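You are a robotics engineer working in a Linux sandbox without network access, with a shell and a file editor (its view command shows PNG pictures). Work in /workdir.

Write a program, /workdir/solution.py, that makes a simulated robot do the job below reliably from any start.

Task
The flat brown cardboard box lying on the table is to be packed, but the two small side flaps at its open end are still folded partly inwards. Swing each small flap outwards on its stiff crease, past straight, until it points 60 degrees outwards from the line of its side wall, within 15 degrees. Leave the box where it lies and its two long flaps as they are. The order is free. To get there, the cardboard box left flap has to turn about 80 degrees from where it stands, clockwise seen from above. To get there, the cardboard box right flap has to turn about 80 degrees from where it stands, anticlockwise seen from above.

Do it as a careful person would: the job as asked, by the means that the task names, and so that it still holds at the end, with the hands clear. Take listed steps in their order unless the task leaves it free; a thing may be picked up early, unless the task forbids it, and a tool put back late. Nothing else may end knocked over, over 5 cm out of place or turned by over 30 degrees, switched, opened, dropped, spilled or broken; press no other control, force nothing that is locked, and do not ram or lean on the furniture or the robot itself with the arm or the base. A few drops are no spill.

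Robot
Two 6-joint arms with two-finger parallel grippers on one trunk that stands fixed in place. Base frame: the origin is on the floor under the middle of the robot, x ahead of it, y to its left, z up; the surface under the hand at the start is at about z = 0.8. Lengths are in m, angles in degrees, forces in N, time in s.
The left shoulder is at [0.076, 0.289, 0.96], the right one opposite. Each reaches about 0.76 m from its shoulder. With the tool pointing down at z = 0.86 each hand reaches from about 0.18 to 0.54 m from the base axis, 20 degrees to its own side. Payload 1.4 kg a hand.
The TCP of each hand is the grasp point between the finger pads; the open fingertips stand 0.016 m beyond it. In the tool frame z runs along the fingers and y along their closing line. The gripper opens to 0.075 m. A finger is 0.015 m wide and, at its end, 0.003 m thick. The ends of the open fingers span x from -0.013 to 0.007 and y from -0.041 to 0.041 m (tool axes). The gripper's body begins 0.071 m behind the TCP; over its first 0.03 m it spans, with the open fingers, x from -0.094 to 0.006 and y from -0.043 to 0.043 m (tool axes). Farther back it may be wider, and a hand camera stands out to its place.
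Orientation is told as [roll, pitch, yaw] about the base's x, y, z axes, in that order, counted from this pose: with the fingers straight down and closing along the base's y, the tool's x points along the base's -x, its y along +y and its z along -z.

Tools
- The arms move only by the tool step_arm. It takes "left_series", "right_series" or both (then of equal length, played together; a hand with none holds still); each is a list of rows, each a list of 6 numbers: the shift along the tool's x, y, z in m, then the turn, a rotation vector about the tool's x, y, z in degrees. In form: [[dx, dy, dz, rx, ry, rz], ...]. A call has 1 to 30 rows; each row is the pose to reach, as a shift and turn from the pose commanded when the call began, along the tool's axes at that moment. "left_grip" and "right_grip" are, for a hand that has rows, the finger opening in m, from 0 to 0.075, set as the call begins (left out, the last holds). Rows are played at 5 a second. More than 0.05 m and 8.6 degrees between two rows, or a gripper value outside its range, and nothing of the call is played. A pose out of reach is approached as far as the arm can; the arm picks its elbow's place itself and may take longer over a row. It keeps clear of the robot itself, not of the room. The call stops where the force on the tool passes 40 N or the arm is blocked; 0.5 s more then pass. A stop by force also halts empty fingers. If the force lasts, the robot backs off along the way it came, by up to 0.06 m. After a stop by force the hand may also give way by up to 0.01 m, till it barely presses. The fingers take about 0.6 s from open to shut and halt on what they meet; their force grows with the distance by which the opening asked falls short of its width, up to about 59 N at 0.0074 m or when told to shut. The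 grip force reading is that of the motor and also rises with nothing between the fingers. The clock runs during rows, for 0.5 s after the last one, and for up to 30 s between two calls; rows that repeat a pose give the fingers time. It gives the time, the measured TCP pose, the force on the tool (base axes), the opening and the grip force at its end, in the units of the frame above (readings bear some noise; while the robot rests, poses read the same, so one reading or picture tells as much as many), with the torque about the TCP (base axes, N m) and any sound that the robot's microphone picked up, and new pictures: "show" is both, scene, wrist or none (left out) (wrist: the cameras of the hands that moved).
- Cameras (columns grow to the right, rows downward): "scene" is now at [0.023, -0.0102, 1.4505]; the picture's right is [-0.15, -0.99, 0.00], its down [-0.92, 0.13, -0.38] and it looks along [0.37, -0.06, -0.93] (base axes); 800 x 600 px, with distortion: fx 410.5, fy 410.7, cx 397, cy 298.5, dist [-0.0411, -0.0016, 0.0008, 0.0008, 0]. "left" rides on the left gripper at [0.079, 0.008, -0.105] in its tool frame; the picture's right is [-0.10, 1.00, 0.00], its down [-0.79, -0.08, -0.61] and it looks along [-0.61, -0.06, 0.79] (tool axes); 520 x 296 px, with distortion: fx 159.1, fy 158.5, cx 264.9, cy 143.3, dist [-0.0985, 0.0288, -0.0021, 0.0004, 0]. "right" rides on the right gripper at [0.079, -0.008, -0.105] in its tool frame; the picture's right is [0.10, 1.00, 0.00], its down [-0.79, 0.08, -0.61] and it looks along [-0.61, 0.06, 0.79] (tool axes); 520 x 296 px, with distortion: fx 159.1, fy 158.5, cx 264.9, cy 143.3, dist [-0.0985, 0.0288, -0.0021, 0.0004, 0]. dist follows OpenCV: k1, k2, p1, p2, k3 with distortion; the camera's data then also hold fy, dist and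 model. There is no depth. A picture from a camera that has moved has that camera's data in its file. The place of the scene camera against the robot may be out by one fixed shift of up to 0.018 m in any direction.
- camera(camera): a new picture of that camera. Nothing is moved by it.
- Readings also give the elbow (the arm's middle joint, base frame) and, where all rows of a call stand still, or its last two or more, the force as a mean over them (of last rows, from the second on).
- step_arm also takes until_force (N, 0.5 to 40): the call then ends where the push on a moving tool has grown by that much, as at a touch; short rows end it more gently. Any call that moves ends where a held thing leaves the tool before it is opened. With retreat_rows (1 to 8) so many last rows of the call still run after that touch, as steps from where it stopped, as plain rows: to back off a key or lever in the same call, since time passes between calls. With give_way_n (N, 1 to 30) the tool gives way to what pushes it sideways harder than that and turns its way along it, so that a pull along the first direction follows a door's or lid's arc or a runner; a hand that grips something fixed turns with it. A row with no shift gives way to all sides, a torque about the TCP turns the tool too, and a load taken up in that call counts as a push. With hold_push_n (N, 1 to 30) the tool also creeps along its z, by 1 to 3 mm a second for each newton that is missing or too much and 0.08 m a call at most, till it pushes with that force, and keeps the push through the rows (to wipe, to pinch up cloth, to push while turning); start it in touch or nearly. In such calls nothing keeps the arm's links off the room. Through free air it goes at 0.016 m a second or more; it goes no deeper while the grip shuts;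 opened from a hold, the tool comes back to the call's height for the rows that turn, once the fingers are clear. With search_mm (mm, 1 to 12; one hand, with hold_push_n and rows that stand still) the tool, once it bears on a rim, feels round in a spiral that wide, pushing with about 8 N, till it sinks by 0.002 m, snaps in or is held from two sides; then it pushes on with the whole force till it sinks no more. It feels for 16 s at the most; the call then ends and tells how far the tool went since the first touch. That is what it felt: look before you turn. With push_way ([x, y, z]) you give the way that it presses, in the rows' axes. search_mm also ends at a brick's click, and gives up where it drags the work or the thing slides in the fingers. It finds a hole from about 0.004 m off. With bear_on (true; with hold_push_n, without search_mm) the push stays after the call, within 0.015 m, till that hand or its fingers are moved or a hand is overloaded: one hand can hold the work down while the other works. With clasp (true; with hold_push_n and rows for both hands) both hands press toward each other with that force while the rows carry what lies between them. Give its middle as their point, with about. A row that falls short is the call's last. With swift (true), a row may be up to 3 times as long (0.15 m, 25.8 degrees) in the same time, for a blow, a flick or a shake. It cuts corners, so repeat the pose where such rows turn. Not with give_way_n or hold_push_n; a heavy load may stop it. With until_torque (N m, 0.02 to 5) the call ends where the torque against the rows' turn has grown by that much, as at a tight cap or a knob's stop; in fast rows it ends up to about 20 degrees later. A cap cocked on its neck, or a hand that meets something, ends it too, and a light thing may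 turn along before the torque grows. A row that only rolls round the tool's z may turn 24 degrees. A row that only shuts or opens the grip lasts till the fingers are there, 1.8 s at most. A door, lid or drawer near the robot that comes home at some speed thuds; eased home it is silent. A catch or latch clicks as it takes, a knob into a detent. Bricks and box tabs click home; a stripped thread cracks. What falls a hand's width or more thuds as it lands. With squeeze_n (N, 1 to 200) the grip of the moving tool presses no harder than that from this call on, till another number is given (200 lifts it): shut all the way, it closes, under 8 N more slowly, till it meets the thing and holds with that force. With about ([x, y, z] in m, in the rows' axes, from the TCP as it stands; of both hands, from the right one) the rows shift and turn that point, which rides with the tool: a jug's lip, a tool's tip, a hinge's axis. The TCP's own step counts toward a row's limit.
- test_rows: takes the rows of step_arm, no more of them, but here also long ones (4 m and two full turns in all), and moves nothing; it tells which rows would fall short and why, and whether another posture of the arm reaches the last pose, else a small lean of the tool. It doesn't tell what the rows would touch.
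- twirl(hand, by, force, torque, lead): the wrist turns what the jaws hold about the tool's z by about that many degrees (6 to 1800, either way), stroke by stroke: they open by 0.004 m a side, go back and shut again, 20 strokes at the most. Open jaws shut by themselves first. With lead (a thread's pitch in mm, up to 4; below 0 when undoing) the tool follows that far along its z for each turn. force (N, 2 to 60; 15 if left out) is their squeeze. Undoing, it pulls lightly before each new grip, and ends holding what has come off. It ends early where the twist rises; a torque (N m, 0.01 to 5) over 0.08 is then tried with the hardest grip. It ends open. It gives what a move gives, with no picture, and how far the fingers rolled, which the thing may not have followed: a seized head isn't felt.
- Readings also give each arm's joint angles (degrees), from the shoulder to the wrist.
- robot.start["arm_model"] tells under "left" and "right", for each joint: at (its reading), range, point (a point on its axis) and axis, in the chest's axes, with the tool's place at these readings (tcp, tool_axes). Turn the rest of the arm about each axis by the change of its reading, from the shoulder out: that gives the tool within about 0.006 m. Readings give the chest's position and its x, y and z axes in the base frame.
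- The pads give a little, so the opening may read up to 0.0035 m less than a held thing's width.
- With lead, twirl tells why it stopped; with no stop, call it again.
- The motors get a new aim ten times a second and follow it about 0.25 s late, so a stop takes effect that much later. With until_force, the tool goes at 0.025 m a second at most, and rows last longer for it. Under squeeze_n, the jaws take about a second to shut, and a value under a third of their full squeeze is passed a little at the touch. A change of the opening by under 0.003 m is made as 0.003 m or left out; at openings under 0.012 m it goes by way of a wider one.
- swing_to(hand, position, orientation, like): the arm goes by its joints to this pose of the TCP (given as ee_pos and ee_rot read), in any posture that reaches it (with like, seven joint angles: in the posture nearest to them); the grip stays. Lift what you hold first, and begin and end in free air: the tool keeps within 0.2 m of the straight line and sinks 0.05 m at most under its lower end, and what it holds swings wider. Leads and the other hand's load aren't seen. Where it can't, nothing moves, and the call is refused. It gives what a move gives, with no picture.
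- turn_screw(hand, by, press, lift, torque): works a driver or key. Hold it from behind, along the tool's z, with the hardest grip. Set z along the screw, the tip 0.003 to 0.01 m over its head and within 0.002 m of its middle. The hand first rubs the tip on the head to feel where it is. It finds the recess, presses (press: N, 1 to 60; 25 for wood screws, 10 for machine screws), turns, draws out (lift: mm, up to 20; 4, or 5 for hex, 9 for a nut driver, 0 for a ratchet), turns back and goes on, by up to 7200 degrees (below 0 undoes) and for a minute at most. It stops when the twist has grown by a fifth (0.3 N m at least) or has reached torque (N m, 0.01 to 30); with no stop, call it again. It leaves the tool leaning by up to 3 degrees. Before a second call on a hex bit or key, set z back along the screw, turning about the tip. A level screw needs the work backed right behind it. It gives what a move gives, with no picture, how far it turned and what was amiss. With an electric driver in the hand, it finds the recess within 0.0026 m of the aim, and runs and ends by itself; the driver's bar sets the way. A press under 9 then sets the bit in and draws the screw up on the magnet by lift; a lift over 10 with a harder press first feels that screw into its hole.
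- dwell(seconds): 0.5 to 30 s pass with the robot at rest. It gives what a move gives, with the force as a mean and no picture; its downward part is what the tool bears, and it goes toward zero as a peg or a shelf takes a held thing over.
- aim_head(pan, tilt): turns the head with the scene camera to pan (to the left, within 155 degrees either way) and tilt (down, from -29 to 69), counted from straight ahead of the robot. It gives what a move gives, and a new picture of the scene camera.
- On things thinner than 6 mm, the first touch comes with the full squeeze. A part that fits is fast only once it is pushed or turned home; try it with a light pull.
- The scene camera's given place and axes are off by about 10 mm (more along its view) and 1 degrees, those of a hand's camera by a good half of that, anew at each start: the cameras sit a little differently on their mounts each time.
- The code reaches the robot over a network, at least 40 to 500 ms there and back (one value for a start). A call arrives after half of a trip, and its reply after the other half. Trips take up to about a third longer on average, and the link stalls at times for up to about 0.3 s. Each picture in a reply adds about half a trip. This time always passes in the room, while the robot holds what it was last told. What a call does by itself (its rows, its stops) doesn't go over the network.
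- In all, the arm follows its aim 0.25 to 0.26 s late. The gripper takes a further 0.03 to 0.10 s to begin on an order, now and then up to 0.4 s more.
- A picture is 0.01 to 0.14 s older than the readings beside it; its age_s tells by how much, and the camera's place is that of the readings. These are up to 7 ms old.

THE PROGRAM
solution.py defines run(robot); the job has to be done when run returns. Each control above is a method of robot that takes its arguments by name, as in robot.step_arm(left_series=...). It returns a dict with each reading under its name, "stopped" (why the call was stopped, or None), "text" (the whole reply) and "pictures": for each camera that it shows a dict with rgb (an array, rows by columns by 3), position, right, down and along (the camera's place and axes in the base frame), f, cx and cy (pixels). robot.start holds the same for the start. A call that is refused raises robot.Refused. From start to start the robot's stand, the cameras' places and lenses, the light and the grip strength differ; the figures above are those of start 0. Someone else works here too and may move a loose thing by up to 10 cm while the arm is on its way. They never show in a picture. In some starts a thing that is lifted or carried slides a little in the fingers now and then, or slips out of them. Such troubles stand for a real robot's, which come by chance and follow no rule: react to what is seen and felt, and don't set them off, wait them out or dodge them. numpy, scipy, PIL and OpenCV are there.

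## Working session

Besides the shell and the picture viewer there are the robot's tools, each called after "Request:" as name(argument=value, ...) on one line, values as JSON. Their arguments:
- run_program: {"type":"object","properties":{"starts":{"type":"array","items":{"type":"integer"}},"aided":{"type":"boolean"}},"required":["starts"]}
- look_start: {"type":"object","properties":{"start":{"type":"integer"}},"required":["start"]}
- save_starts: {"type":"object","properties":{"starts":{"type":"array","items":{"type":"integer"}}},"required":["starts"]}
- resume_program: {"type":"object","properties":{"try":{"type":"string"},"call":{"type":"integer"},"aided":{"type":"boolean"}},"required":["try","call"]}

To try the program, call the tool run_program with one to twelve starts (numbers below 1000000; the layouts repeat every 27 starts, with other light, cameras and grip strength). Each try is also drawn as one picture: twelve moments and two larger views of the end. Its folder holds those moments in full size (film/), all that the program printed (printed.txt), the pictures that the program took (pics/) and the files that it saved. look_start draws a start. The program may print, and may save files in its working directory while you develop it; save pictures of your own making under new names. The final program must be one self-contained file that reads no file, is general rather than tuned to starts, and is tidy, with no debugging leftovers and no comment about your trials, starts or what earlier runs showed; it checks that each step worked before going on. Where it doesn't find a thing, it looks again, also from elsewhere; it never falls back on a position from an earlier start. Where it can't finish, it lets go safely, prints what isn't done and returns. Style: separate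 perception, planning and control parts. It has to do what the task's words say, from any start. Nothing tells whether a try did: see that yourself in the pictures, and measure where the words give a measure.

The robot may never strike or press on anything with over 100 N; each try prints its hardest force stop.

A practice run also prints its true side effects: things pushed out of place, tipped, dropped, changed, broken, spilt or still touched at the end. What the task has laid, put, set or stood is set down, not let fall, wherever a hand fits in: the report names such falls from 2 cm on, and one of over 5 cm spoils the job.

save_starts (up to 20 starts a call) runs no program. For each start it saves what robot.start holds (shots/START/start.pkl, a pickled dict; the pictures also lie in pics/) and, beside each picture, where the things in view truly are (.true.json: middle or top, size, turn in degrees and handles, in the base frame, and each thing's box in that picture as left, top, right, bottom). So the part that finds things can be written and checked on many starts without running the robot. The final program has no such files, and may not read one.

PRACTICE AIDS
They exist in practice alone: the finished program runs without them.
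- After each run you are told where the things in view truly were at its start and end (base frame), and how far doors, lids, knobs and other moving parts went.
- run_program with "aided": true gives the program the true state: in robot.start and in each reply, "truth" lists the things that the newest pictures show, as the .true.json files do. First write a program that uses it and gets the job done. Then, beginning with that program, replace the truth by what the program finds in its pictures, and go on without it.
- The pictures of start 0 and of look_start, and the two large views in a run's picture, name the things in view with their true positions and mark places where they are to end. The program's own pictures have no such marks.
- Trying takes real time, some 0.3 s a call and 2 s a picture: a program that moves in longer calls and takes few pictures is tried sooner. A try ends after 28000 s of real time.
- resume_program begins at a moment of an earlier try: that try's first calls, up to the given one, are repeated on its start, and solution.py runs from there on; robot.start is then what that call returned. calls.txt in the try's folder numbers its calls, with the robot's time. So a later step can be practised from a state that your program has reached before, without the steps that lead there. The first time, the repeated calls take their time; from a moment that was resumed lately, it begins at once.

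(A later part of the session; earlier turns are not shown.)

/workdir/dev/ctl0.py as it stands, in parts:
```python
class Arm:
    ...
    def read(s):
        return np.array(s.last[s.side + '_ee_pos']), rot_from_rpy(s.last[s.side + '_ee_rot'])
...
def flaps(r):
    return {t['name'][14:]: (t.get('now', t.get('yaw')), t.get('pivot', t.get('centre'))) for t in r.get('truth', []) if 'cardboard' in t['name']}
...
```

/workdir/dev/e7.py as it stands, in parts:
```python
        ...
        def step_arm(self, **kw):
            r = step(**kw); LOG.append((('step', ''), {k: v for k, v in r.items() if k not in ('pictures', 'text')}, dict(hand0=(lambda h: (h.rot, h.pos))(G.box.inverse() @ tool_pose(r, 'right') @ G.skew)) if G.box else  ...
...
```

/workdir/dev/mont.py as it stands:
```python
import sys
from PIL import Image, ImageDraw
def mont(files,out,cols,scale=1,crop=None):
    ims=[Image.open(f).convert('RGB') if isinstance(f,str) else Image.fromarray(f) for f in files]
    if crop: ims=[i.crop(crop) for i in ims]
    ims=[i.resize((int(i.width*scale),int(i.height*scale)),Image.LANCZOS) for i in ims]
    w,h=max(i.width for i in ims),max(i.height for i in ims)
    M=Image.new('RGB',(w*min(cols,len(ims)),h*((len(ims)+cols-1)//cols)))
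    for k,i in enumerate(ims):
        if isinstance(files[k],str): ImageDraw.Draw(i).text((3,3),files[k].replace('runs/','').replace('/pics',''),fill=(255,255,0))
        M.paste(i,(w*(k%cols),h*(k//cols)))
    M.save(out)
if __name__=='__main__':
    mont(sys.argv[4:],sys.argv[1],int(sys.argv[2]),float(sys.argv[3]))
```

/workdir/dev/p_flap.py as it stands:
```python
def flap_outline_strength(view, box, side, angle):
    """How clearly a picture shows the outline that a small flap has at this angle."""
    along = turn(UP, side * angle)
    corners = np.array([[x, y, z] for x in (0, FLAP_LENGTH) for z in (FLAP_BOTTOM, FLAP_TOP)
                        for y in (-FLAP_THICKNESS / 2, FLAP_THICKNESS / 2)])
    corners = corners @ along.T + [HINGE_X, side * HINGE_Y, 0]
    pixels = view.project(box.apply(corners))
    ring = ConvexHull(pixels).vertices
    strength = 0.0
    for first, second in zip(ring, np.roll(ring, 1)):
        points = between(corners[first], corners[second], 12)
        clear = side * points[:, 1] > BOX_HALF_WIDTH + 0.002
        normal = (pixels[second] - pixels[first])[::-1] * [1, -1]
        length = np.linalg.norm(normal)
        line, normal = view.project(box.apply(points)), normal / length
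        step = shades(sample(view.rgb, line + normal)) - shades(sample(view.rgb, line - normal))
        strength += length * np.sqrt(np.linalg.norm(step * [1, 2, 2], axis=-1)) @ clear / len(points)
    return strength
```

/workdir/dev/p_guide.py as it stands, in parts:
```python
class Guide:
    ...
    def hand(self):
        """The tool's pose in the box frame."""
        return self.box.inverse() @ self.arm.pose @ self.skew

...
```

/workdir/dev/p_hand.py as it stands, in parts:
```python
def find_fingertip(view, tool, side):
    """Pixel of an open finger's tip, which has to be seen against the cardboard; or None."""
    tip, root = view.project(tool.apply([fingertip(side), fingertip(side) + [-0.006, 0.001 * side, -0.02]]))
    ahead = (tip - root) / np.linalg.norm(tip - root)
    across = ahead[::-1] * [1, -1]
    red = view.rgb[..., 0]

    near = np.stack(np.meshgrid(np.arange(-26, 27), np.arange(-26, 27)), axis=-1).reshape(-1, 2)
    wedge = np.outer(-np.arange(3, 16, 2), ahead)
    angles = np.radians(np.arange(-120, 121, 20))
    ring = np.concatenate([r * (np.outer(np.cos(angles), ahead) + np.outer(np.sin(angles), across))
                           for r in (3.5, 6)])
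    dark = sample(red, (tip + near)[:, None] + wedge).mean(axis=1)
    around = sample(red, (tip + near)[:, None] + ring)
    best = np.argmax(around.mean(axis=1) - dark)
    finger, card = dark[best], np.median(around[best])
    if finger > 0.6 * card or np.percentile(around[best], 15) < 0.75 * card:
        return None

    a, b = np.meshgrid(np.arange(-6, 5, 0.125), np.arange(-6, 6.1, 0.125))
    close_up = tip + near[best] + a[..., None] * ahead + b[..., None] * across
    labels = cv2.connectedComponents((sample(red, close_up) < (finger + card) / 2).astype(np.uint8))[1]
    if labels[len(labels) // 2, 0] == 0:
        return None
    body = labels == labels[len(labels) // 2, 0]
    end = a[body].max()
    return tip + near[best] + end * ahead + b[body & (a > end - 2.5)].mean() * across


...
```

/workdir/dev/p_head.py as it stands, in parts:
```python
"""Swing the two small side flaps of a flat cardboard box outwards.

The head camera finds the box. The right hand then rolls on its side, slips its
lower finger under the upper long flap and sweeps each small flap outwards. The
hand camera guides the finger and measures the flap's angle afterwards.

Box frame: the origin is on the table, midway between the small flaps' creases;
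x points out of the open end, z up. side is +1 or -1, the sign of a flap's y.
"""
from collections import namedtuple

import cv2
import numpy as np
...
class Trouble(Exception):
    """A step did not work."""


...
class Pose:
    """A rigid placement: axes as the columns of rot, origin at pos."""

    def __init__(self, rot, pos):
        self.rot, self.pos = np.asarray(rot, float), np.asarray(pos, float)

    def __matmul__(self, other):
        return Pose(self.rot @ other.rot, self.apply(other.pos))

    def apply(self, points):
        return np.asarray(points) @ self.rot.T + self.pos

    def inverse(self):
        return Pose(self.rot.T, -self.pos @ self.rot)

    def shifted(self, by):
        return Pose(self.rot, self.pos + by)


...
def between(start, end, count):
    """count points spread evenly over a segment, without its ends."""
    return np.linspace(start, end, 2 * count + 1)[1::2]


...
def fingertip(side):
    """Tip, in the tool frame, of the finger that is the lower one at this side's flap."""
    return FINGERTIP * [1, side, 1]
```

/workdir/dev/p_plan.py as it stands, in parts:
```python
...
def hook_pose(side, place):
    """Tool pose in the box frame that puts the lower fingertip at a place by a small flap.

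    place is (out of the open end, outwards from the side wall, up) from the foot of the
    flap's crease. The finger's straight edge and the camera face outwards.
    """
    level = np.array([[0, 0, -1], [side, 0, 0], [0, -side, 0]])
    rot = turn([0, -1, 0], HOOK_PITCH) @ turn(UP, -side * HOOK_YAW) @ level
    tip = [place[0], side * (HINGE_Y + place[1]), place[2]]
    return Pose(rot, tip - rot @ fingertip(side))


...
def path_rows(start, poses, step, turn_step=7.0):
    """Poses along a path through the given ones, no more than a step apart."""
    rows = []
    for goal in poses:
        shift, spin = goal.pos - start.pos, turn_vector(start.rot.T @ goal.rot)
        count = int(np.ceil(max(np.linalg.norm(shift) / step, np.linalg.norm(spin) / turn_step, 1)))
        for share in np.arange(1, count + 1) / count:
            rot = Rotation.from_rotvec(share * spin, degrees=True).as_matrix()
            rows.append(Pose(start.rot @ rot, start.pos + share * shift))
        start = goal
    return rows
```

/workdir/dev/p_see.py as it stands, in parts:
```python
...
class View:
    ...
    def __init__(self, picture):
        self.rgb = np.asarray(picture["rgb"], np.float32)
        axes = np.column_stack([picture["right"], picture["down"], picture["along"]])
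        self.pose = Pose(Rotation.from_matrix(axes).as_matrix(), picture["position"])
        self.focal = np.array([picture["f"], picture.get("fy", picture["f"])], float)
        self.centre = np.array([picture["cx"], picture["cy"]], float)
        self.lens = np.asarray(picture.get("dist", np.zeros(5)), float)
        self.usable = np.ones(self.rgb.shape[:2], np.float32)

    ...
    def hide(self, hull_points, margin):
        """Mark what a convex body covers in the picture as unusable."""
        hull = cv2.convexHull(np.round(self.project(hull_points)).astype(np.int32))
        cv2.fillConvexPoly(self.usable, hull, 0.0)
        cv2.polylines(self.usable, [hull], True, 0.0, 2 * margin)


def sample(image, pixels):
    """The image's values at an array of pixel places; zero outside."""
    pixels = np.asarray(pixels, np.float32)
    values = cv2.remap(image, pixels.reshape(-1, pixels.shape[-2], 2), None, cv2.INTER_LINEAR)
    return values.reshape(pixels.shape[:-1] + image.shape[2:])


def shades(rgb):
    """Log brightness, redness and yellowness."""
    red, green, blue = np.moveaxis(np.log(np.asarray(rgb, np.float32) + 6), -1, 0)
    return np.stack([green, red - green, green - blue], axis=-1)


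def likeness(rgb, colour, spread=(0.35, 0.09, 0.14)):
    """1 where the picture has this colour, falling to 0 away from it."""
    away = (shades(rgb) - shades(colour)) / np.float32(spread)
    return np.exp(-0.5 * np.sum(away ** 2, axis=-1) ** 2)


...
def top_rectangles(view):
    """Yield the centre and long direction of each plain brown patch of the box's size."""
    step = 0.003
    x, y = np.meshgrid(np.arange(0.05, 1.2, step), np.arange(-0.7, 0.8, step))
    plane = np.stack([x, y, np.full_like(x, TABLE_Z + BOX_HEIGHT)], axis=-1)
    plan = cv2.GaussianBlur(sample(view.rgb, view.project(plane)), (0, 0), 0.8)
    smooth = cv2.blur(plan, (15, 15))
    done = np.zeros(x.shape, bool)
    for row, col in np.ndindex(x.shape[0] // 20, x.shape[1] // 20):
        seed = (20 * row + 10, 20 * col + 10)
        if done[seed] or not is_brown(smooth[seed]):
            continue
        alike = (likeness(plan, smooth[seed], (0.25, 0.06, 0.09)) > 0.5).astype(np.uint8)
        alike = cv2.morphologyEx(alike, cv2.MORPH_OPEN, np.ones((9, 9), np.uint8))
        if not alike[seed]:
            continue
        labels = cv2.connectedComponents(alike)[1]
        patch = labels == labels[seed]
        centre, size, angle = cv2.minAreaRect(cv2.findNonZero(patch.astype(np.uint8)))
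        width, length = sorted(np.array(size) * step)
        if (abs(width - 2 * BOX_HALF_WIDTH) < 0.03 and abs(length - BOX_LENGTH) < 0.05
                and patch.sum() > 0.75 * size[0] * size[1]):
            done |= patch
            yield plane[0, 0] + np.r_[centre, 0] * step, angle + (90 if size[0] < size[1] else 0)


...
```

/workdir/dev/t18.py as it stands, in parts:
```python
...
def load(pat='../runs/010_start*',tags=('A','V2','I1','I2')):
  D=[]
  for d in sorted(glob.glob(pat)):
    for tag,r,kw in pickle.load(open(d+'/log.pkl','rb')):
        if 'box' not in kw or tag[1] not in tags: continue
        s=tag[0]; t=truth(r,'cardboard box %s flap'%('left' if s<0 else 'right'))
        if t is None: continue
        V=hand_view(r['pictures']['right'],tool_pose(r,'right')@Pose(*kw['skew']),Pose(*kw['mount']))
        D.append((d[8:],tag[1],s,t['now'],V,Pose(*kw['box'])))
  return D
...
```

```bash
cd /workdir; cat > solution.py <<'EOF'
"""Swing the two small side flaps of a flat cardboard box outwards.

The head camera finds the box. The open right hand then rolls on its side, slips
its lower finger between the long flaps and sweeps each small flap outwards. The
hand camera guides the finger and measures the flap's angle afterwards.

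Lengths are in metres, angles in degrees.
Box frame: the origin is on the table, midway between the small flaps' creases;
x points out of the open end, z up. side is +1 or -1, the sign of a flap's y.
A place is (out of the open end, outwards from the side wall, up), counted from
the foot of a small flap's crease.
"""
from collections import namedtuple

import cv2
import numpy as np
from scipy.ndimage import gaussian_filter1d
from scipy.optimize import least_squares
from scipy.spatial import ConvexHull
from scipy.spatial.transform import Rotation

FLAPS = {"left": -1, "right": 1}
GOAL_ANGLE, ANGLE_TOLERANCE = 60, 9     # tighter than asked, to allow for measuring error

TABLE_Z = 0.8
BOX_LENGTH, BOX_HALF_WIDTH, BOX_HEIGHT = 0.4185, 0.134, 0.038
CREASE_X = 0.0025                       # dark line between the top and its long flap
LIP_X, LIP_Z = 0.0214, 0.0393           # free edge of the upper long flap
HINGE_Y = 0.1325                        # creases of the small flaps
FLAP_LENGTH, FLAP_THICKNESS = 0.018, 0.0024
FLAP_BOTTOM, FLAP_TOP = 0.0065, 0.032

OPENING = 0.075
FINGERTIP = np.array([0.005, 0.0393, 0.016])    # of the +y finger, as the hand camera sees it
CORNER_AHEAD, CORNER_ASIDE = 0.0024, 0.0011     # the finger's pushing corner, from that tip

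UP = np.array([0.0, 0.0, 1.0])
TOOL_DOWN = np.diag([-1.0, 1.0, -1.0])


class Trouble(Exception):
    """A step did not work."""


# --------------------------------------------------------------------------
# Geometry
# --------------------------------------------------------------------------

class Pose:
    """A rigid placement: axes as the columns of rot, origin at pos."""

    def __init__(self, rot, pos=(0, 0, 0)):
        self.rot, self.pos = np.asarray(rot, float), np.asarray(pos, float)

    def __matmul__(self, other):
        return Pose(self.rot @ other.rot, self.apply(other.pos))

    def apply(self, points):
        return np.asarray(points) @ self.rot.T + self.pos

    def inverse(self):
        return Pose(self.rot.T, -self.pos @ self.rot)

    def shifted(self, by):
        return Pose(self.rot, self.pos + by)


def turn(axis, degrees=1.0):
    """Rotation about an axis, by degrees times the axis' length."""
    return Rotation.from_rotvec(np.asarray(axis, float) * degrees, degrees=True).as_matrix()


def turn_vector(rot):
    return Rotation.from_matrix(rot).as_rotvec(degrees=True)


def between(start, end, count):
    """count points spread evenly over a segment, without its ends."""
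    return np.linspace(start, end, 2 * count + 1)[1::2]


def fingertip(side):
    """Tip, in the tool frame, of the finger that is the lower one at this side's flap."""
    return FINGERTIP * [1, side, 1]


# --------------------------------------------------------------------------
# Perception
# --------------------------------------------------------------------------

class View:
    """One picture with its lens and its pose in the base frame."""

    def __init__(self, picture):
        self.rgb = np.asarray(picture["rgb"], np.float32)
        axes = np.column_stack([picture["right"], picture["down"], picture["along"]])
        self.pose = Pose(Rotation.from_matrix(axes).as_matrix(), picture["position"])
        self.focal = np.array([picture["f"], picture.get("fy", picture["f"])], float)
        self.centre = np.array([picture["cx"], picture["cy"]], float)
        self.lens = np.asarray(picture.get("dist", np.zeros(5)), float)
        self.usable = np.ones(self.rgb.shape[:2], np.float32)

    def project(self, points):
        local = self.pose.inverse().apply(points)
        flat = local[..., :2] / np.maximum(local[..., 2:], 1e-3)
        flat /= np.maximum(1.0, np.linalg.norm(flat, axis=-1, keepdims=True) / 2.4)
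        x, y = flat[..., 0], flat[..., 1]
        k1, k2, p1, p2, k3 = self.lens
        r2 = x * x + y * y
        gain = 1 + r2 * (k1 + r2 * (k2 + r2 * k3))
        bent = np.stack([x * gain + 2 * p1 * x * y + p2 * (r2 + 2 * x * x),
                         y * gain + p1 * (r2 + 2 * y * y) + 2 * p2 * x * y], axis=-1)
        return bent * self.focal + self.centre

    def hide(self, corners):
        """Mark what a convex body covers in the picture as unusable."""
        hull = cv2.convexHull(np.round(self.project(corners)).astype(np.int32))
        cv2.fillConvexPoly(self.usable, hull, 0.0)
        cv2.polylines(self.usable, [hull], True, 0.0, 4)

    def shows(self, pixels):
        return sample(self.usable, pixels) > 0.99


def hand_view(picture, tool, mount):
    """A hand camera picture, placed by the camera's mount, with the gripper masked out."""
    view = View(picture)
    view.pose = tool @ mount
    finger = np.array([[0.006, 0.0375, 0.016], [0.006, 0.041, 0.016], [-0.005, 0.0375, 0.016],
                       [0.006, 0.0375, -0.064], [0.006, 0.062, -0.06], [-0.07, 0.0375, -0.064]])
    for side in (-1, 1):
        view.hide(tool.apply(finger * [1, side, 1]))
    view.hide(tool.apply([[x, y, z] for x in (-0.075, 0.006) for y in (-0.06, 0.06)
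                          for z in (-0.064, -0.13)]))
    return view


def sample(image, pixels):
    """The image's values at an array of pixel places; zero outside."""
    pixels = np.asarray(pixels, np.float32)
    values = cv2.remap(image, pixels.reshape(-1, pixels.shape[-2], 2), None, cv2.INTER_LINEAR)
    return values.reshape(pixels.shape[:-1] + image.shape[2:])


def shades(rgb):
    """Log brightness, redness and yellowness."""
    red, green, blue = np.moveaxis(np.log(np.asarray(rgb, np.float32) + 6), -1, 0)
    return np.stack([green, red - green, green - blue], axis=-1)


def likeness(rgb, colour, spread=(0.35, 0.09, 0.14)):
    """1 where the picture has this colour, falling to 0 away from it."""
    away = (shades(rgb) - shades(colour)) / np.float32(spread)
    return np.exp(-0.5 * np.sum(away ** 2, axis=-1) ** 2)


def is_brown(colour):
    brightness, redness, yellowness = shades(colour)
    return brightness > 4.2 and 0.03 < redness < 0.5 and 0.15 < yellowness < 0.7


def cardboard_mask(view, box):
    """Where the picture has the colour of the box's top; None if no brown top lies there."""
    grid = np.stack(np.meshgrid(np.linspace(-0.3, -0.04, 14), np.linspace(-0.1, 0.1, 14),
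                                [BOX_HEIGHT]), axis=-1).reshape(-1, 3)
    pixels = view.project(box.apply(grid))
    colours = sample(view.rgb, pixels)[view.shows(pixels)]
    if len(colours) < 15 or not is_brown(np.median(colours, axis=0)):
        return None
    alike = likeness(cv2.GaussianBlur(view.rgb, (0, 0), 0.7), np.median(colours, axis=0))
    return cv2.morphologyEx(alike, cv2.MORPH_CLOSE, np.ones((7, 7), np.uint8))


def box_edges():
    """Points along the edges of the box's top: their names, positions and outward directions."""
    lines = [("lip", [LIP_X, -0.125, LIP_Z], [LIP_X, 0.125, LIP_Z], [1, 0, 0], 40),
             ("crease", [CREASE_X, -0.125, BOX_HEIGHT], [CREASE_X, 0.125, BOX_HEIGHT],
              [1, 0, 0], 40),
             ("end", [-BOX_LENGTH, -0.125, BOX_HEIGHT], [-BOX_LENGTH, 0.125, BOX_HEIGHT],
              [-1, 0, 0], 20)]
    for name, side in FLAPS.items():
        near, middle, far = ([x, side * BOX_HALF_WIDTH, BOX_HEIGHT]
                             for x in (-0.005, -0.12, 0.01 - BOX_LENGTH))
        lines += [(name, near, middle, [0, side, 0], 18), (name, middle, far, [0, side, 0], 22)]
    names, starts, ends, outward, counts = zip(*lines)
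    return (np.repeat(names, counts), np.concatenate(list(map(between, starts, ends, counts))),
            np.repeat(outward, counts, axis=0))


EDGE_NAMES, EDGE_POINTS, EDGE_OUTWARD = box_edges()


def project_edges(view, box):
    """Pixel, unit tangent and outward unit normal of each edge point in a picture."""
    pixels = view.project(box.apply(EDGE_POINTS))
    tangent = view.project(box.apply(EDGE_POINTS + 1e-3 * np.cross(UP, EDGE_OUTWARD))) - pixels
    tangent /= np.maximum(np.linalg.norm(tangent, axis=-1, keepdims=True), 1e-9)
    normal = tangent[:, ::-1] * [1, -1]
    outward = view.project(box.apply(EDGE_POINTS + 1e-3 * EDGE_OUTWARD)) - pixels
    return pixels, tangent, normal * np.where(np.sum(normal * outward, axis=1) < 0, -1, 1)[:, None]


def search_edges(view, box, cardboard, reach):
    """Look across each edge, within reach pixels, for where it really runs.

    Returns the pixels found, the edges' normals, and which of the finds are good.
    """
    pixels, tangent, normal = project_edges(view, box)
    offsets = np.arange(-reach - 4, reach + 4.1, 0.5)
    lines = pixels[:, None] + offsets[:, None] * normal[:, None]
    rgb = np.mean([sample(view.rgb, lines + k * tangent[:, None]) for k in (-1, 0, 1)], axis=0)
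    rim = np.linalg.norm(gaussian_filter1d(rgb, 1.2, axis=1, order=1), axis=-1)
    dark_line = gaussian_filter1d(rgb.sum(axis=-1), 2.0, axis=1, order=2)
    crease = EDGE_NAMES == "crease"
    response = np.where(crease[:, None], dark_line, rim)

    inside, outside = (np.roll(sample(cardboard, lines), k, axis=1) for k in (6, -6))
    score = response * inside * np.where(crease[:, None], outside, 1 - outside)
    score *= np.exp(-0.5 * (offsets / reach) ** 2) * (np.abs(offsets) <= reach)
    score *= response >= np.maximum(np.roll(response, 1, axis=1), np.roll(response, -1, axis=1))

    rows, best = np.arange(len(pixels)), np.clip(np.argmax(score, axis=1), 1, len(offsets) - 2)
    before, at, after = (response[rows, best + k] for k in (-1, 0, 1))
    shift = offsets[best] + 0.25 * (before - after) / np.minimum(before - 2 * at + after, -1e-6)
    found = pixels + shift[:, None] * normal
    good = (score[rows, best] > 1.0) & view.shows(found) & view.shows(found + 3 * normal)
    if reach > 4:                       # from afar, other dark lines could pass for the crease
        good &= ~crease
    return found, normal, good


# How a fit is made: pixel reaches from coarse to fine, the likely error of the guess in
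# position and turn, and whether to keep its distance to the lip, which a low camera can't judge.
Search = namedtuple("Search", "reaches slack turn_slack keep_range")
FROM_HEAD = Search((16, 8, 4, 2), 0.02, 1.5, False)
WIDE = Search((36, 20, 10, 5, 3, 2), 0.02, 4.0, False)
NEAR = Search((12, 6, 3, 2), 0.006, 1.5, False)
LOW = Search((8, 4, 2), 0.004, 1.5, True)

Fit = namedtuple("Fit", "box share")


def fit_box(view, guess, search):
    """Fit the box's edges to a picture, or return None if it doesn't show the box there."""
    cardboard = cardboard_mask(view, guess)
    if cardboard is None:
        return None
    eye = guess.inverse().apply(view.pose.pos)
    sight = np.array([LIP_X - eye[0], 0, LIP_Z - eye[2]])
    freedom = np.eye(3) - search.keep_range * np.outer(sight, sight) / (sight @ sight)

    def moved(change):
        rot = turn(change[3:], search.turn_slack)
        return guess @ Pose(rot, eye - rot @ eye + search.slack * freedom @ change[:3])

    def misses(change, found, normal):
        return np.sum((view.project(moved(change).apply(EDGE_POINTS)) - found) * normal, axis=1)

    def cost(change, found, normal, good, softness):
        miss = misses(change, found, normal)[good] / softness
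        return np.r_[np.sign(miss) * np.sqrt(np.log1p(miss ** 2)), 1.5 * change]

    change = np.zeros(6)
    for reach in search.reaches:
        found, normal, good = search_edges(view, moved(change), cardboard, reach)
        if good.sum() < 30:
            return None
        change = least_squares(cost, change, args=(found, normal, good, 0.12 * reach),
                               max_nfev=30).x

    matched = good & (np.abs(misses(change, found, normal)) < 1.0)
    in_sight = view.shows(view.project(moved(change).apply(EDGE_POINTS)))
    share = matched.sum() / max(in_sight.sum(), 1)
    open_end = min(matched[EDGE_NAMES == name].sum() for name in ("lip", "crease"))
    return Fit(moved(change), share) if share > 0.6 and open_end >= 8 else None


def top_rectangles(view):
    """Yield the centre and long direction of each plain brown patch of the box's size."""
    step = 0.003
    x, y = np.meshgrid(np.arange(0.05, 1.2, step), np.arange(-0.7, 0.8, step))
    plane = np.stack([x, y, np.full_like(x, TABLE_Z + BOX_HEIGHT)], axis=-1)
    plan = cv2.GaussianBlur(sample(view.rgb, view.project(plane)), (0, 0), 0.8)
    smooth = cv2.blur(plan, (15, 15))
    done = np.zeros(x.shape, bool)
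    for row, col in np.ndindex(x.shape[0] // 20, x.shape[1] // 20):
        seed = (20 * row + 10, 20 * col + 10)
        if done[seed] or not is_brown(smooth[seed]):
            continue
        alike = (likeness(plan, smooth[seed], (0.25, 0.06, 0.09)) > 0.5).astype(np.uint8)
        alike = cv2.morphologyEx(alike, cv2.MORPH_OPEN, np.ones((9, 9), np.uint8))
        if not alike[seed]:
            continue
        labels = cv2.connectedComponents(alike)[1]
        patch = labels == labels[seed]
        centre, size, angle = cv2.minAreaRect(cv2.findNonZero(patch.astype(np.uint8)))
        width, length = sorted(np.array(size) * step)
        if (abs(width - 2 * BOX_HALF_WIDTH) < 0.03 and abs(length - BOX_LENGTH) < 0.05
                and patch.sum() > 0.75 * size[0] * size[1]):
            done |= patch
            yield plane[0, 0] + np.r_[centre, 0] * step, angle + (90 if size[0] < size[1] else 0)


def find_box(view):
    """The box's pose in a head camera picture, or None. The open end is the one with a crease."""
    fits = []
    for centre, angle in top_rectangles(view):
        for rot in (turn(UP, angle), turn(UP, angle + 180)):
            guess = Pose(rot, centre + rot @ [BOX_LENGTH / 2, 0, -BOX_HEIGHT])
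            fits.append(fit_box(view, guess, FROM_HEAD))
    fits = [fit for fit in fits if fit and fit.share > 0.75]
    if not fits:
        return None
    box = max(fits, key=lambda fit: fit.share).box
    yaw = np.degrees(np.arctan2(box.rot[1, 0], box.rot[0, 0]))
    return Pose(turn(UP, yaw), [*box.pos[:2], TABLE_Z])


def find_fingertip(view, tool, side):
    """Pixel of an open finger's tip, which has to be seen against the cardboard; or None."""
    tip, root = view.project(tool.apply(fingertip(side) + [[0, 0, 0], [-0.006, 0.001 * side, -0.02]]))
    ahead = (tip - root) / np.linalg.norm(tip - root)
    across = ahead[::-1] * [1, -1]
    red = view.rgb[..., 0]

    # Roughly: a dark wedge that ends inside a bright ring.
    candidates = tip + np.mgrid[-32:33, -32:33].reshape(2, -1).T
    wedge = np.outer(-np.arange(3, 16, 2), ahead)
    angles = np.radians(np.arange(-120, 121, 20))
    ring = np.outer(np.cos(angles), ahead) + np.outer(np.sin(angles), across)
    dark = sample(red, candidates[:, None] + wedge).mean(axis=1)
    around = sample(red, candidates[:, None] + np.r_[3.5 * ring, 6 * ring])
    best = np.argmax(around.mean(axis=1) - dark)
    finger, card = dark[best], np.median(around[best])
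    if finger > 0.6 * card or np.percentile(around[best], 15) < 0.75 * card:
        return None

    # Finely: the end of the dark shape in an enlarged cut-out.
    a, b = np.meshgrid(np.arange(-6, 5, 0.125), np.arange(-6, 6.1, 0.125))
    close_up = sample(red, candidates[best] + a[..., None] * ahead + b[..., None] * across)
    labels = cv2.connectedComponents((close_up < (finger + card) / 2).astype(np.uint8))[1]
    label = labels[len(labels) // 2, 0]
    if label == 0:
        return None
    end = a[labels == label].max()
    return candidates[best] + end * ahead + b[(labels == label) & (a > end - 2.5)].mean() * across


def find_mount(view, tool):
    """The hand camera's true pose in the tool frame, told by both fingertips; or None."""
    seen = [find_fingertip(view, tool, side) for side in (-1, 1)]
    if any(pixel is None for pixel in seen):
        return None
    tips = np.array([fingertip(-1), fingertip(1)])
    fit = least_squares(lambda error: (view.project(tool.apply(tips - error)) - seen).ravel(),
                        np.zeros(3), x_scale=0.01)
    if np.abs(fit.fun).max() > 2.5 or np.linalg.norm(fit.x) > 0.035:
        return None
    return (tool.inverse() @ view.pose).shifted(fit.x)


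def outline_strength(view, box, side, angle):
    """How clearly a picture shows the outline that a small flap has at this angle."""
    slab = [[x, y, z] for x in (0, FLAP_LENGTH) for y in (-FLAP_THICKNESS / 2, FLAP_THICKNESS / 2)
            for z in (FLAP_BOTTOM, FLAP_TOP)]
    corners = Pose(turn(UP, side * angle), [0, side * HINGE_Y, 0]).apply(slab)
    pixels = view.project(box.apply(corners))
    ring = ConvexHull(pixels).vertices
    strength = 0.0
    for first, second in zip(ring, np.roll(ring, 1)):
        points = between(corners[first], corners[second], 12)
        normal = (pixels[second] - pixels[first])[::-1] * [1, -1]
        length = np.linalg.norm(normal)
        line, normal = view.project(box.apply(points)), normal / length
        step = shades(sample(view.rgb, line + normal)) - shades(sample(view.rgb, line - normal))
        contrast = np.sqrt(np.linalg.norm(step * [1, 2, 2], axis=-1))
        strength += length * np.mean(contrast * (side * points[:, 1] > BOX_HALF_WIDTH + 0.002))
    return strength


def flap_angle(view, box, side):
    """Angle of a small flap seen from above, or None if none sticks out beside the box."""
    angles = np.arange(10, 91, 2)
    strengths = [outline_strength(view, box, side, angle) for angle in angles]
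    return int(angles[np.argmax(strengths)]) if max(strengths) > 1.45 * np.median(strengths) else None


# --------------------------------------------------------------------------
# Planning
# --------------------------------------------------------------------------

PARKED = {"left": Pose(TOOL_DOWN, [0.22, 0.42, 1.0]), "right": Pose(TOOL_DOWN, [0.24, -0.36, 1.0])}
HEAD_AIMS = [(5, 55), (20, 48), (-15, 55), (5, 66), (5, 40)]

# Tool pose in the box frame over the open end, midway between the rolls for the two flaps.
OVERVIEW = Pose(turn(UP, 180) @ turn([0, -1, 0], 36) @ TOOL_DOWN, [0.035, 0.0, 0.115])
OVERVIEW_SHIFTS = [(0, 0, 0), (0, 0, -0.02), (0.01, 0.02, -0.01), (0.01, -0.02, -0.01)]

HOOK_PITCH, HOOK_YAW = 35, 15           # the finger slopes down into the box and aims outwards
SLOT_Z = 0.017                          # height of the fingertip between the long flaps
LEVERS = (0.012, 0.009, 0.007)          # from the crease to the finger, sweep after sweep
SWEEP_ANGLES = (-20, 5, 30, 50)
LAST_ANGLE = GOAL_ANGLE + 10            # a little beyond, for the give of flap and arm
MAX_SLIDE = 0.018

# Places of the lower fingertip.
ABOVE = [(-0.035, -0.048, 0.078), (-0.045, -0.055, 0.07)]   # the camera looks down on the flap
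POISED = (0.048, -0.02, 0.08)
WAY_DOWN = [(0.048, -0.02, 0.03), (0.033, -0.02, 0.021)]


def hook_pose(side, place):
    """Tool pose in the box frame that puts the lower fingertip at a place by a small flap.

    The finger's straight edge and the camera face outwards.
    """
    level = np.array([[0, 0, -1], [side, 0, 0], [0, -side, 0]])
    rot = turn([0, -1, 0], HOOK_PITCH) @ turn(UP, -side * HOOK_YAW) @ level
    tip = [place[0], side * (HINGE_Y + place[1]), place[2]]
    return Pose(rot, tip - rot @ fingertip(side))


def tip_place(side, hand):
    """Place of the lower fingertip, for a tool pose in the box frame."""
    x, y, z = hand.apply(fingertip(side))
    return np.array([x, side * y - HINGE_Y, z])


def touch_place(angle, lever):
    """Place at which the finger touches the inner face of a flap that stands at this angle."""
    contact = turn(UP, angle) @ [lever, -FLAP_THICKNESS / 2 - CORNER_ASIDE, SLOT_Z]
    return contact + [CORNER_AHEAD, 0, 0]


def entry_place(lever):
    """Place between the long flaps, a little inwards of the folded-in flap."""
    return touch_place(SWEEP_ANGLES[0], lever) - [0, 0.01, 0]


def way_out(place):
    """Places that lead from the opened flap out from between the long flaps."""
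    return [place + [0.007, -0.004, 0.001], (0.034, place[1] - 0.012, 0.021)]


def path_rows(start, poses, step, turn_step=7.0):
    """Poses along a path through the given ones, no more than a step apart."""
    rows = []
    for goal in poses:
        shift, spin = goal.pos - start.pos, turn_vector(start.rot.T @ goal.rot)
        count = int(np.ceil(max(np.linalg.norm(shift) / step, np.linalg.norm(spin) / turn_step, 1)))
        rows += [Pose(start.rot @ turn(spin, share), start.pos + share * shift)
                 for share in np.arange(1, count + 1) / count]
        start = goal
    return rows


# --------------------------------------------------------------------------
# Control
# --------------------------------------------------------------------------

class Arm:
    """One arm. Each move counts from the measured pose, which makes up for the arm's lag."""

    def __init__(self, robot, name):
        self.robot, self.name, self.reply = robot, name, robot.start

    @property
    def pose(self):
        rot = Rotation.from_euler("xyz", self.reply[self.name + "_ee_rot"], degrees=True)
        return Pose(rot.as_matrix() @ TOOL_DOWN, self.reply[self.name + "_ee_pos"])

    def play(self, rows, **options):
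        try:
            self.reply = self.robot.step_arm(**{self.name + "_series": rows,
                                                self.name + "_grip": OPENING}, **options)
        except self.robot.Refused as refusal:
            raise Trouble(f"a move of the {self.name} arm was refused: {refusal}") from refusal
        if self.reply["stopped"]:
            raise Trouble(f"the {self.name} arm was stopped: {self.reply['stopped']}")

    def follow(self, poses, step=0.03, tolerance=0.035):
        """Go through base frame poses, step metres a row."""
        origin = self.pose
        path = path_rows(origin, poses, step)
        while path:
            part, path = path[:30], path[30:]
            rows = [origin.inverse() @ pose for pose in part]
            self.play([[*row.pos.tolist(), *turn_vector(row.rot).tolist()] for row in rows])
            origin = part[-1]
        if np.linalg.norm(self.pose.pos - origin.pos) > tolerance:
            raise Trouble(f"the {self.name} arm fell short of its aim")

    def picture(self):
        self.play([[0.0] * 6], show="wrist")
        return self.reply["pictures"][self.name]

    def park(self):
        self.follow([PARKED[self.name]], tolerance=0.06)


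class Guide:
    """Steers an arm in the box frame by what its camera sees."""

    def __init__(self, arm, box):
        self.arm = arm
        self.box = box                  # level pose of the box, in the arm's readings
        self.skew = Pose(np.eye(3))     # how the hand is turned against its reading
        self.mount = None               # the camera's pose on the hand

    @property
    def hand(self):
        """The tool's pose in the box frame."""
        return self.box.inverse() @ self.arm.pose @ self.skew

    def go(self, hands, **options):
        self.arm.follow([self.box @ hand @ self.skew.inverse() for hand in hands], **options)

    def creep(self, side, place, stride=0.004):
        """Bring the lower fingertip to a place, with a fresh reading for each stride."""
        start = tip_place(side, self.hand)
        count = max(1, int(np.ceil(np.linalg.norm(place - start) / stride)))
        pace = {"step": stride / 2, "tolerance": 0.015}
        for goal in np.linspace(start, place, count + 1)[1:]:
            self.go([hook_pose(side, goal)], **pace)
        for _ in range(3):
            if np.abs(tip_place(side, self.hand) - place).max() < 0.0012:
                break
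            self.go([hook_pose(side, place)], **pace)

    def look(self, search):
        """Correct the hand's pose in the box frame by a picture; return it and the box in it."""
        picture = self.arm.picture()
        tool = self.arm.pose @ self.skew
        view = hand_view(picture, tool, self.mount or self.arm.pose.inverse() @ View(picture).pose)
        fit = fit_box(view, self.box, search)
        if fit is None:
            raise Trouble("the hand camera does not see the box where it was")
        seen = fit.box.inverse() @ tool
        if np.linalg.norm(seen.pos - self.hand.pos) > 2.5 * search.slack:
            raise Trouble("the box has moved")
        self.box = Pose(self.box.rot, tool.pos - self.box.rot @ seen.pos)
        self.skew = Pose(self.arm.pose.rot.T @ self.box.rot @ seen.rot)
        return view, fit.box

    def find_own_fingers(self):
        """Learn where the camera sits on the hand, from the fingertips over the cardboard."""
        for shift in OVERVIEW_SHIFTS:
            self.go([OVERVIEW.shifted(shift)])
            self.mount = find_mount(View(self.arm.picture()), self.arm.pose)
            if self.mount:
                return
        raise Trouble("the hand camera does not make out the fingertips")

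    def withdraw(self):
        """Draw the finger out of the box if it may be in it, rise and park the arm."""
        if self.hand.pos[2] < 0.09:
            clear = self.hand.shifted([0.045, 0, 0.012])
            self.go([clear], step=0.004)
            self.go([clear.shifted([0, 0, 0.07])])
        self.go([OVERVIEW], tolerance=0.1)
        self.arm.park()


def locate_box(robot):
    for pan, tilt in HEAD_AIMS:
        box = find_box(View(robot.aim_head(pan=pan, tilt=tilt)["pictures"]["scene"]))
        if box:
            return box
    raise Trouble("the head camera does not see the box")


def sweep_flap(guide, side, lever):
    """Slip the finger in behind a small flap, swing the flap out and leave again."""
    guide.go([hook_pose(side, POISED)], step=0.02)
    guide.look(NEAR)
    for place, stride in zip([*WAY_DOWN, entry_place(lever)], (0.015, 0.005, 0.004)):
        guide.creep(side, place, stride)
        guide.look(LOW)

    rest, end = guide.box.pos, touch_place(LAST_ANGLE, lever)
    for angle in (*SWEEP_ANGLES, LAST_ANGLE, LAST_ANGLE):
        if np.linalg.norm((tip_place(side, guide.hand) - end)[:2]) < 0.002:
            break
        guide.creep(side, touch_place(angle, lever))
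        guide.look(LOW)
        if np.linalg.norm(guide.box.pos - rest) > MAX_SLIDE:
            raise Trouble("the box slides along with the finger")

    for place in way_out(tip_place(side, guide.hand)):
        guide.creep(side, place)
    guide.go([hook_pose(side, WAY_DOWN[0]), hook_pose(side, POISED)], step=0.01)


def measure_flap(guide, side):
    """A small flap's angle as seen from above, or None if it doesn't stick out."""
    for place in ABOVE:
        guide.go([hook_pose(side, place)], step=0.02)
        angle = flap_angle(*guide.look(NEAR), side)
        if angle is not None:
            return angle
    return None


def open_flap(guide, side):
    """Sweep a small flap until it is seen at the goal angle, and return that angle."""
    guide.go([OVERVIEW])
    guide.look(WIDE)
    if guide.mount is None:
        guide.find_own_fingers()
        guide.look(WIDE)
    guide.go([hook_pose(side, ABOVE[0])])
    guide.look(WIDE)
    for lever in LEVERS:
        sweep_flap(guide, side, lever)
        angle = measure_flap(guide, side)
        if angle is not None and abs(angle - GOAL_ANGLE) <= ANGLE_TOLERANCE:
            return angle
    raise Trouble("the flap is not seen at the goal angle")


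def open_flaps(robot, arm, waiting):
    """Find the box, open the waiting flaps and strike them off; end with the arm parked."""
    guide = Guide(arm, locate_box(robot))
    try:
        for name in list(waiting):
            angle = open_flap(guide, FLAPS[name])
            waiting.remove(name)
            print(f"The {name} flap points {angle} degrees outwards.")
    finally:
        guide.withdraw()


def run(robot):
    left, right = Arm(robot, "left"), Arm(robot, "right")
    waiting = list(FLAPS)
    for _ in range(4):
        try:
            left.park()
            right.park()
            open_flaps(robot, right, waiting)
        except Trouble as trouble:
            print(f"Setback: {trouble}.")
            waiting.reverse()
        if not waiting:
            return
    print("Not done: " + " and ".join(f"the {name} flap" for name in waiting) + ".")
EOF
cd dev; cat > t20.py <<'EOF'
exec(open('../solution.py').read())
import pickle,glob
from multiprocessing import Pool
def tool_pose(r,h): return Pose(Rotation.from_euler('xyz',r[h+'_ee_rot'],degrees=True).as_matrix()@TOOL_DOWN,r[h+'_ee_pos'])
def job(d):
    rng=np.random.default_rng(1); out=[]
    for tag,r,kw in pickle.load(open(d+'/log.pkl','rb')):
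        if tag=='head':
            v=View(r['pictures']['scene']); b=find_box(v); out.append(('head',0,b is not None,0,0)); continue
        if 'box' not in kw: continue
        T=tool_pose(r,'right')@Pose(*kw['skew']); V=hand_view(r['pictures']['right'],T,Pose(*kw['mount'])); box=Pose(*kw['box']); hand=Pose(*kw['hand'])
        S={'O0':WIDE,'O':WIDE,'S1':WIDE,'A':NEAR,'I2':NEAR}.get(tag[1],LOW)
        g=T@Pose(*kw['before']).inverse()
        for kind,guess in [(0,g),(1,box@Pose(turn(rng.normal(size=3),S.turn_slack*.6),rng.normal(size=3)*S.slack*.5)),(2,box@Pose(turn(UP,rng.uniform(-10,10)),turn(UP,rng.uniform(0,360))@[rng.uniform(.01,.1),0,0]))]:
            f=fit_box(V,guess,S); ok=f is not None and np.linalg.norm((f.box.inverse()@T).pos-(guess.inverse()@T).pos)<=2.5*S.slack
            out.append((tag[1],kind,ok,np.linalg.norm((f.box.inverse()@T).pos-hand.pos)*1e3 if ok else 0,f.share if ok else 0))
    return out
if __name__=='__main__':
    R=sum(Pool(4).map(job,sorted(glob.glob('../runs/010_start*'))),[])
    for k in sorted({r[:2] for r in R}):
        X=[r for r in R if r[:2]==k]; ok=[r for r in X if r[2]]
        print(k,len(ok),'/',len(X),'minshare %.2f'%min([r[4] for r in ok] or [0]),[(round(r[3]),round(float(r[4]),2)) for r in ok if r[3]>(3 if k[1]==0 else 6)])
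EOF
time OMP_NUM_THREADS=1 python t20.py
```

```text
('A', 0) 10 / 24 minshare 0.91 []
('A', 1) 9 / 24 minshare 0.92 []
('A', 2) 0 / 24 minshare 0.00 []
('C', 0) 28 / 84 minshare 0.87 []
('C', 1) 31 / 84 minshare 0.85 [(6, 1.0), (6, 0.99)]
('C', 2) 0 / 84 minshare 0.00 []
('I1', 0) 24 / 24 minshare 0.94 []
('I1', 1) 24 / 24 minshare 0.90 []
('I1', 2) 0 / 24 minshare 0.00 []
('I2', 0) 21 / 24 minshare 0.85 []
('I2', 1) 21 / 24 minshare 0.85 []
('I2', 2) 0 / 24 minshare 0.00 []
('O', 0) 18 / 18 minshare 0.97 []
('O', 1) 18 / 18 minshare 0.97 []
('O', 2) 12 / 18 minshare 0.97 []
('O0', 0) 6 / 6 minshare 0.94 []
('O0', 1) 6 / 6 minshare 0.94 []
('O0', 2) 0 / 6 minshare 0.00 []
('S1', 0) 12 / 12 minshare 0.89 []
('S1', 1) 12 / 12 minshare 0.88 []
('S1', 2) 0 / 12 minshare 0.00 []
('V2', 0) 24 / 24 minshare 0.93 []
('V2', 1) 24 / 24 minshare 0.93 []
('V2', 2) 6 / 24 minshare 0.94 [(7, 0.96), (7, 0.96), (7, 0.96), (6, 1.0), (6, 0.94), (7, 0.97)]
('V3', 0) 24 / 24 minshare 0.93 []
('V3', 1) 24 / 24 minshare 0.92 []
('V3', 2) 5 / 24 minshare 0.60 [(21, 0.61), (6, 0.95), (26, 0.6)]
('V4', 0) 12 / 24 minshare 0.80 []
('V4', 1) 12 / 24 minshare 0.80 []
('V4', 2) 0 / 24 minshare 0.00 []
('head', 0) 6 / 6 minshare 0.00 []
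real	0m52.654s
user	1m35.432s
sys	0m7.454s
```

```bash
cd /workdir/dev; cat > t21.py <<'EOF'
exec(open('t20.py').read().split('def job')[0])
from mont import mont
R={}; ims=[]
for d in sorted(glob.glob('../runs/010_start*')):
    for tag,r,kw in pickle.load(open(d+'/log.pkl','rb')):
        if 'box' not in kw: continue
        T=tool_pose(r,'right')@Pose(*kw['skew']); V=hand_view(r['pictures']['right'],T,Pose(*kw['mount'])); box=Pose(*kw['box'])
        found,normal,good=search_edges(V,box,cardboard_mask(V,box),2); px=V.project(box.apply(EDGE_POINTS))
        m=good&(np.abs(np.sum((px-found)*normal,1))<1); vis=V.shows(px); s=tag[0] or 1
        near,far=('left','right') if s<0 else ('right','left')
        R.setdefault(tag,[]).append([x[EDGE_NAMES==n].sum() for n in ('lip','crease',near,far,'end') for x in (m,vis)])
        if d[-1]=='3' and tag[1] in('A','V4','C','I2') and len(R[tag])%2 and not any(t==tag for t,_ in ims):
            im=cv2.resize(V.rgb.astype(np.uint8),None,fx=2,fy=2)
            for p,a,b in zip(px,m,vis): cv2.circle(im,tuple((p*2+.5).round().astype(int)),1,(0,255,0) if a else (255,0,0) if b else (0,0,255),-1)
            ims.append((tag,np.ascontiguousarray(im[40:560,240:860])))
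for k,v in sorted(R.items()): 
    v=np.array(v); print(k,' '.join('%d-%d/%d'%(v[:,i].min(),v[:,i].max(),v[:,i+1].mean()) for i in range(0,10,2)))
mont([i for _,i in ims],'/tmp/m.png',4,.75)
EOF
python t21.py
```

```text
(-1, 'A') 3-11/8 5-28/24 39-40/40 10-23/17 7-11/9
(-1, 'C') 2-9/9 0-7/12 37-40/40 0-5/1 6-12/9
(-1, 'I1') 20-26/23 21-29/25 36-40/40 3-14/8 10-16/13
(-1, 'I2') 15-19/17 7-14/14 38-40/40 11-21/17 9-20/15
(-1, 'S1') 15-17/15 8-16/14 39-40/40 14-25/19 9-14/12
(-1, 'V2') 16-22/18 18-25/21 37-40/40 1-11/7 9-14/11
(-1, 'V3') 14-19/16 16-22/18 38-40/40 0-7/4 9-14/12
(-1, 'V4') 5-10/12 5-8/14 39-40/40 0-6/3 8-13/10
(0, 'O') 40-40/40 40-40/40 19-28/23 21-30/27 16-20/19
(0, 'O0') 40-40/40 40-40/40 21-25/25 19-31/27 17-20/19
(1, 'A') 3-14/12 18-31/25 40-40/40 0-19/11 10-14/12
(1, 'C') 4-12/9 1-16/12 37-39/40 0-1/0 10-15/12
(1, 'I1') 20-27/23 22-29/25 36-40/40 0-11/4 15-19/17
(1, 'I2') 13-15/14 12-14/13 38-40/40 3-16/13 9-11/10
(1, 'S1') 14-16/15 11-14/13 38-40/40 4-19/15 9-18/13
(1, 'V2') 16-22/18 17-25/20 36-40/40 0-6/2 13-17/14
(1, 'V3') 13-18/15 15-21/18 36-40/40 0-2/1 13-17/14
(1, 'V4') 6-12/11 5-17/14 36-40/40 0-1/0 12-16/14
```

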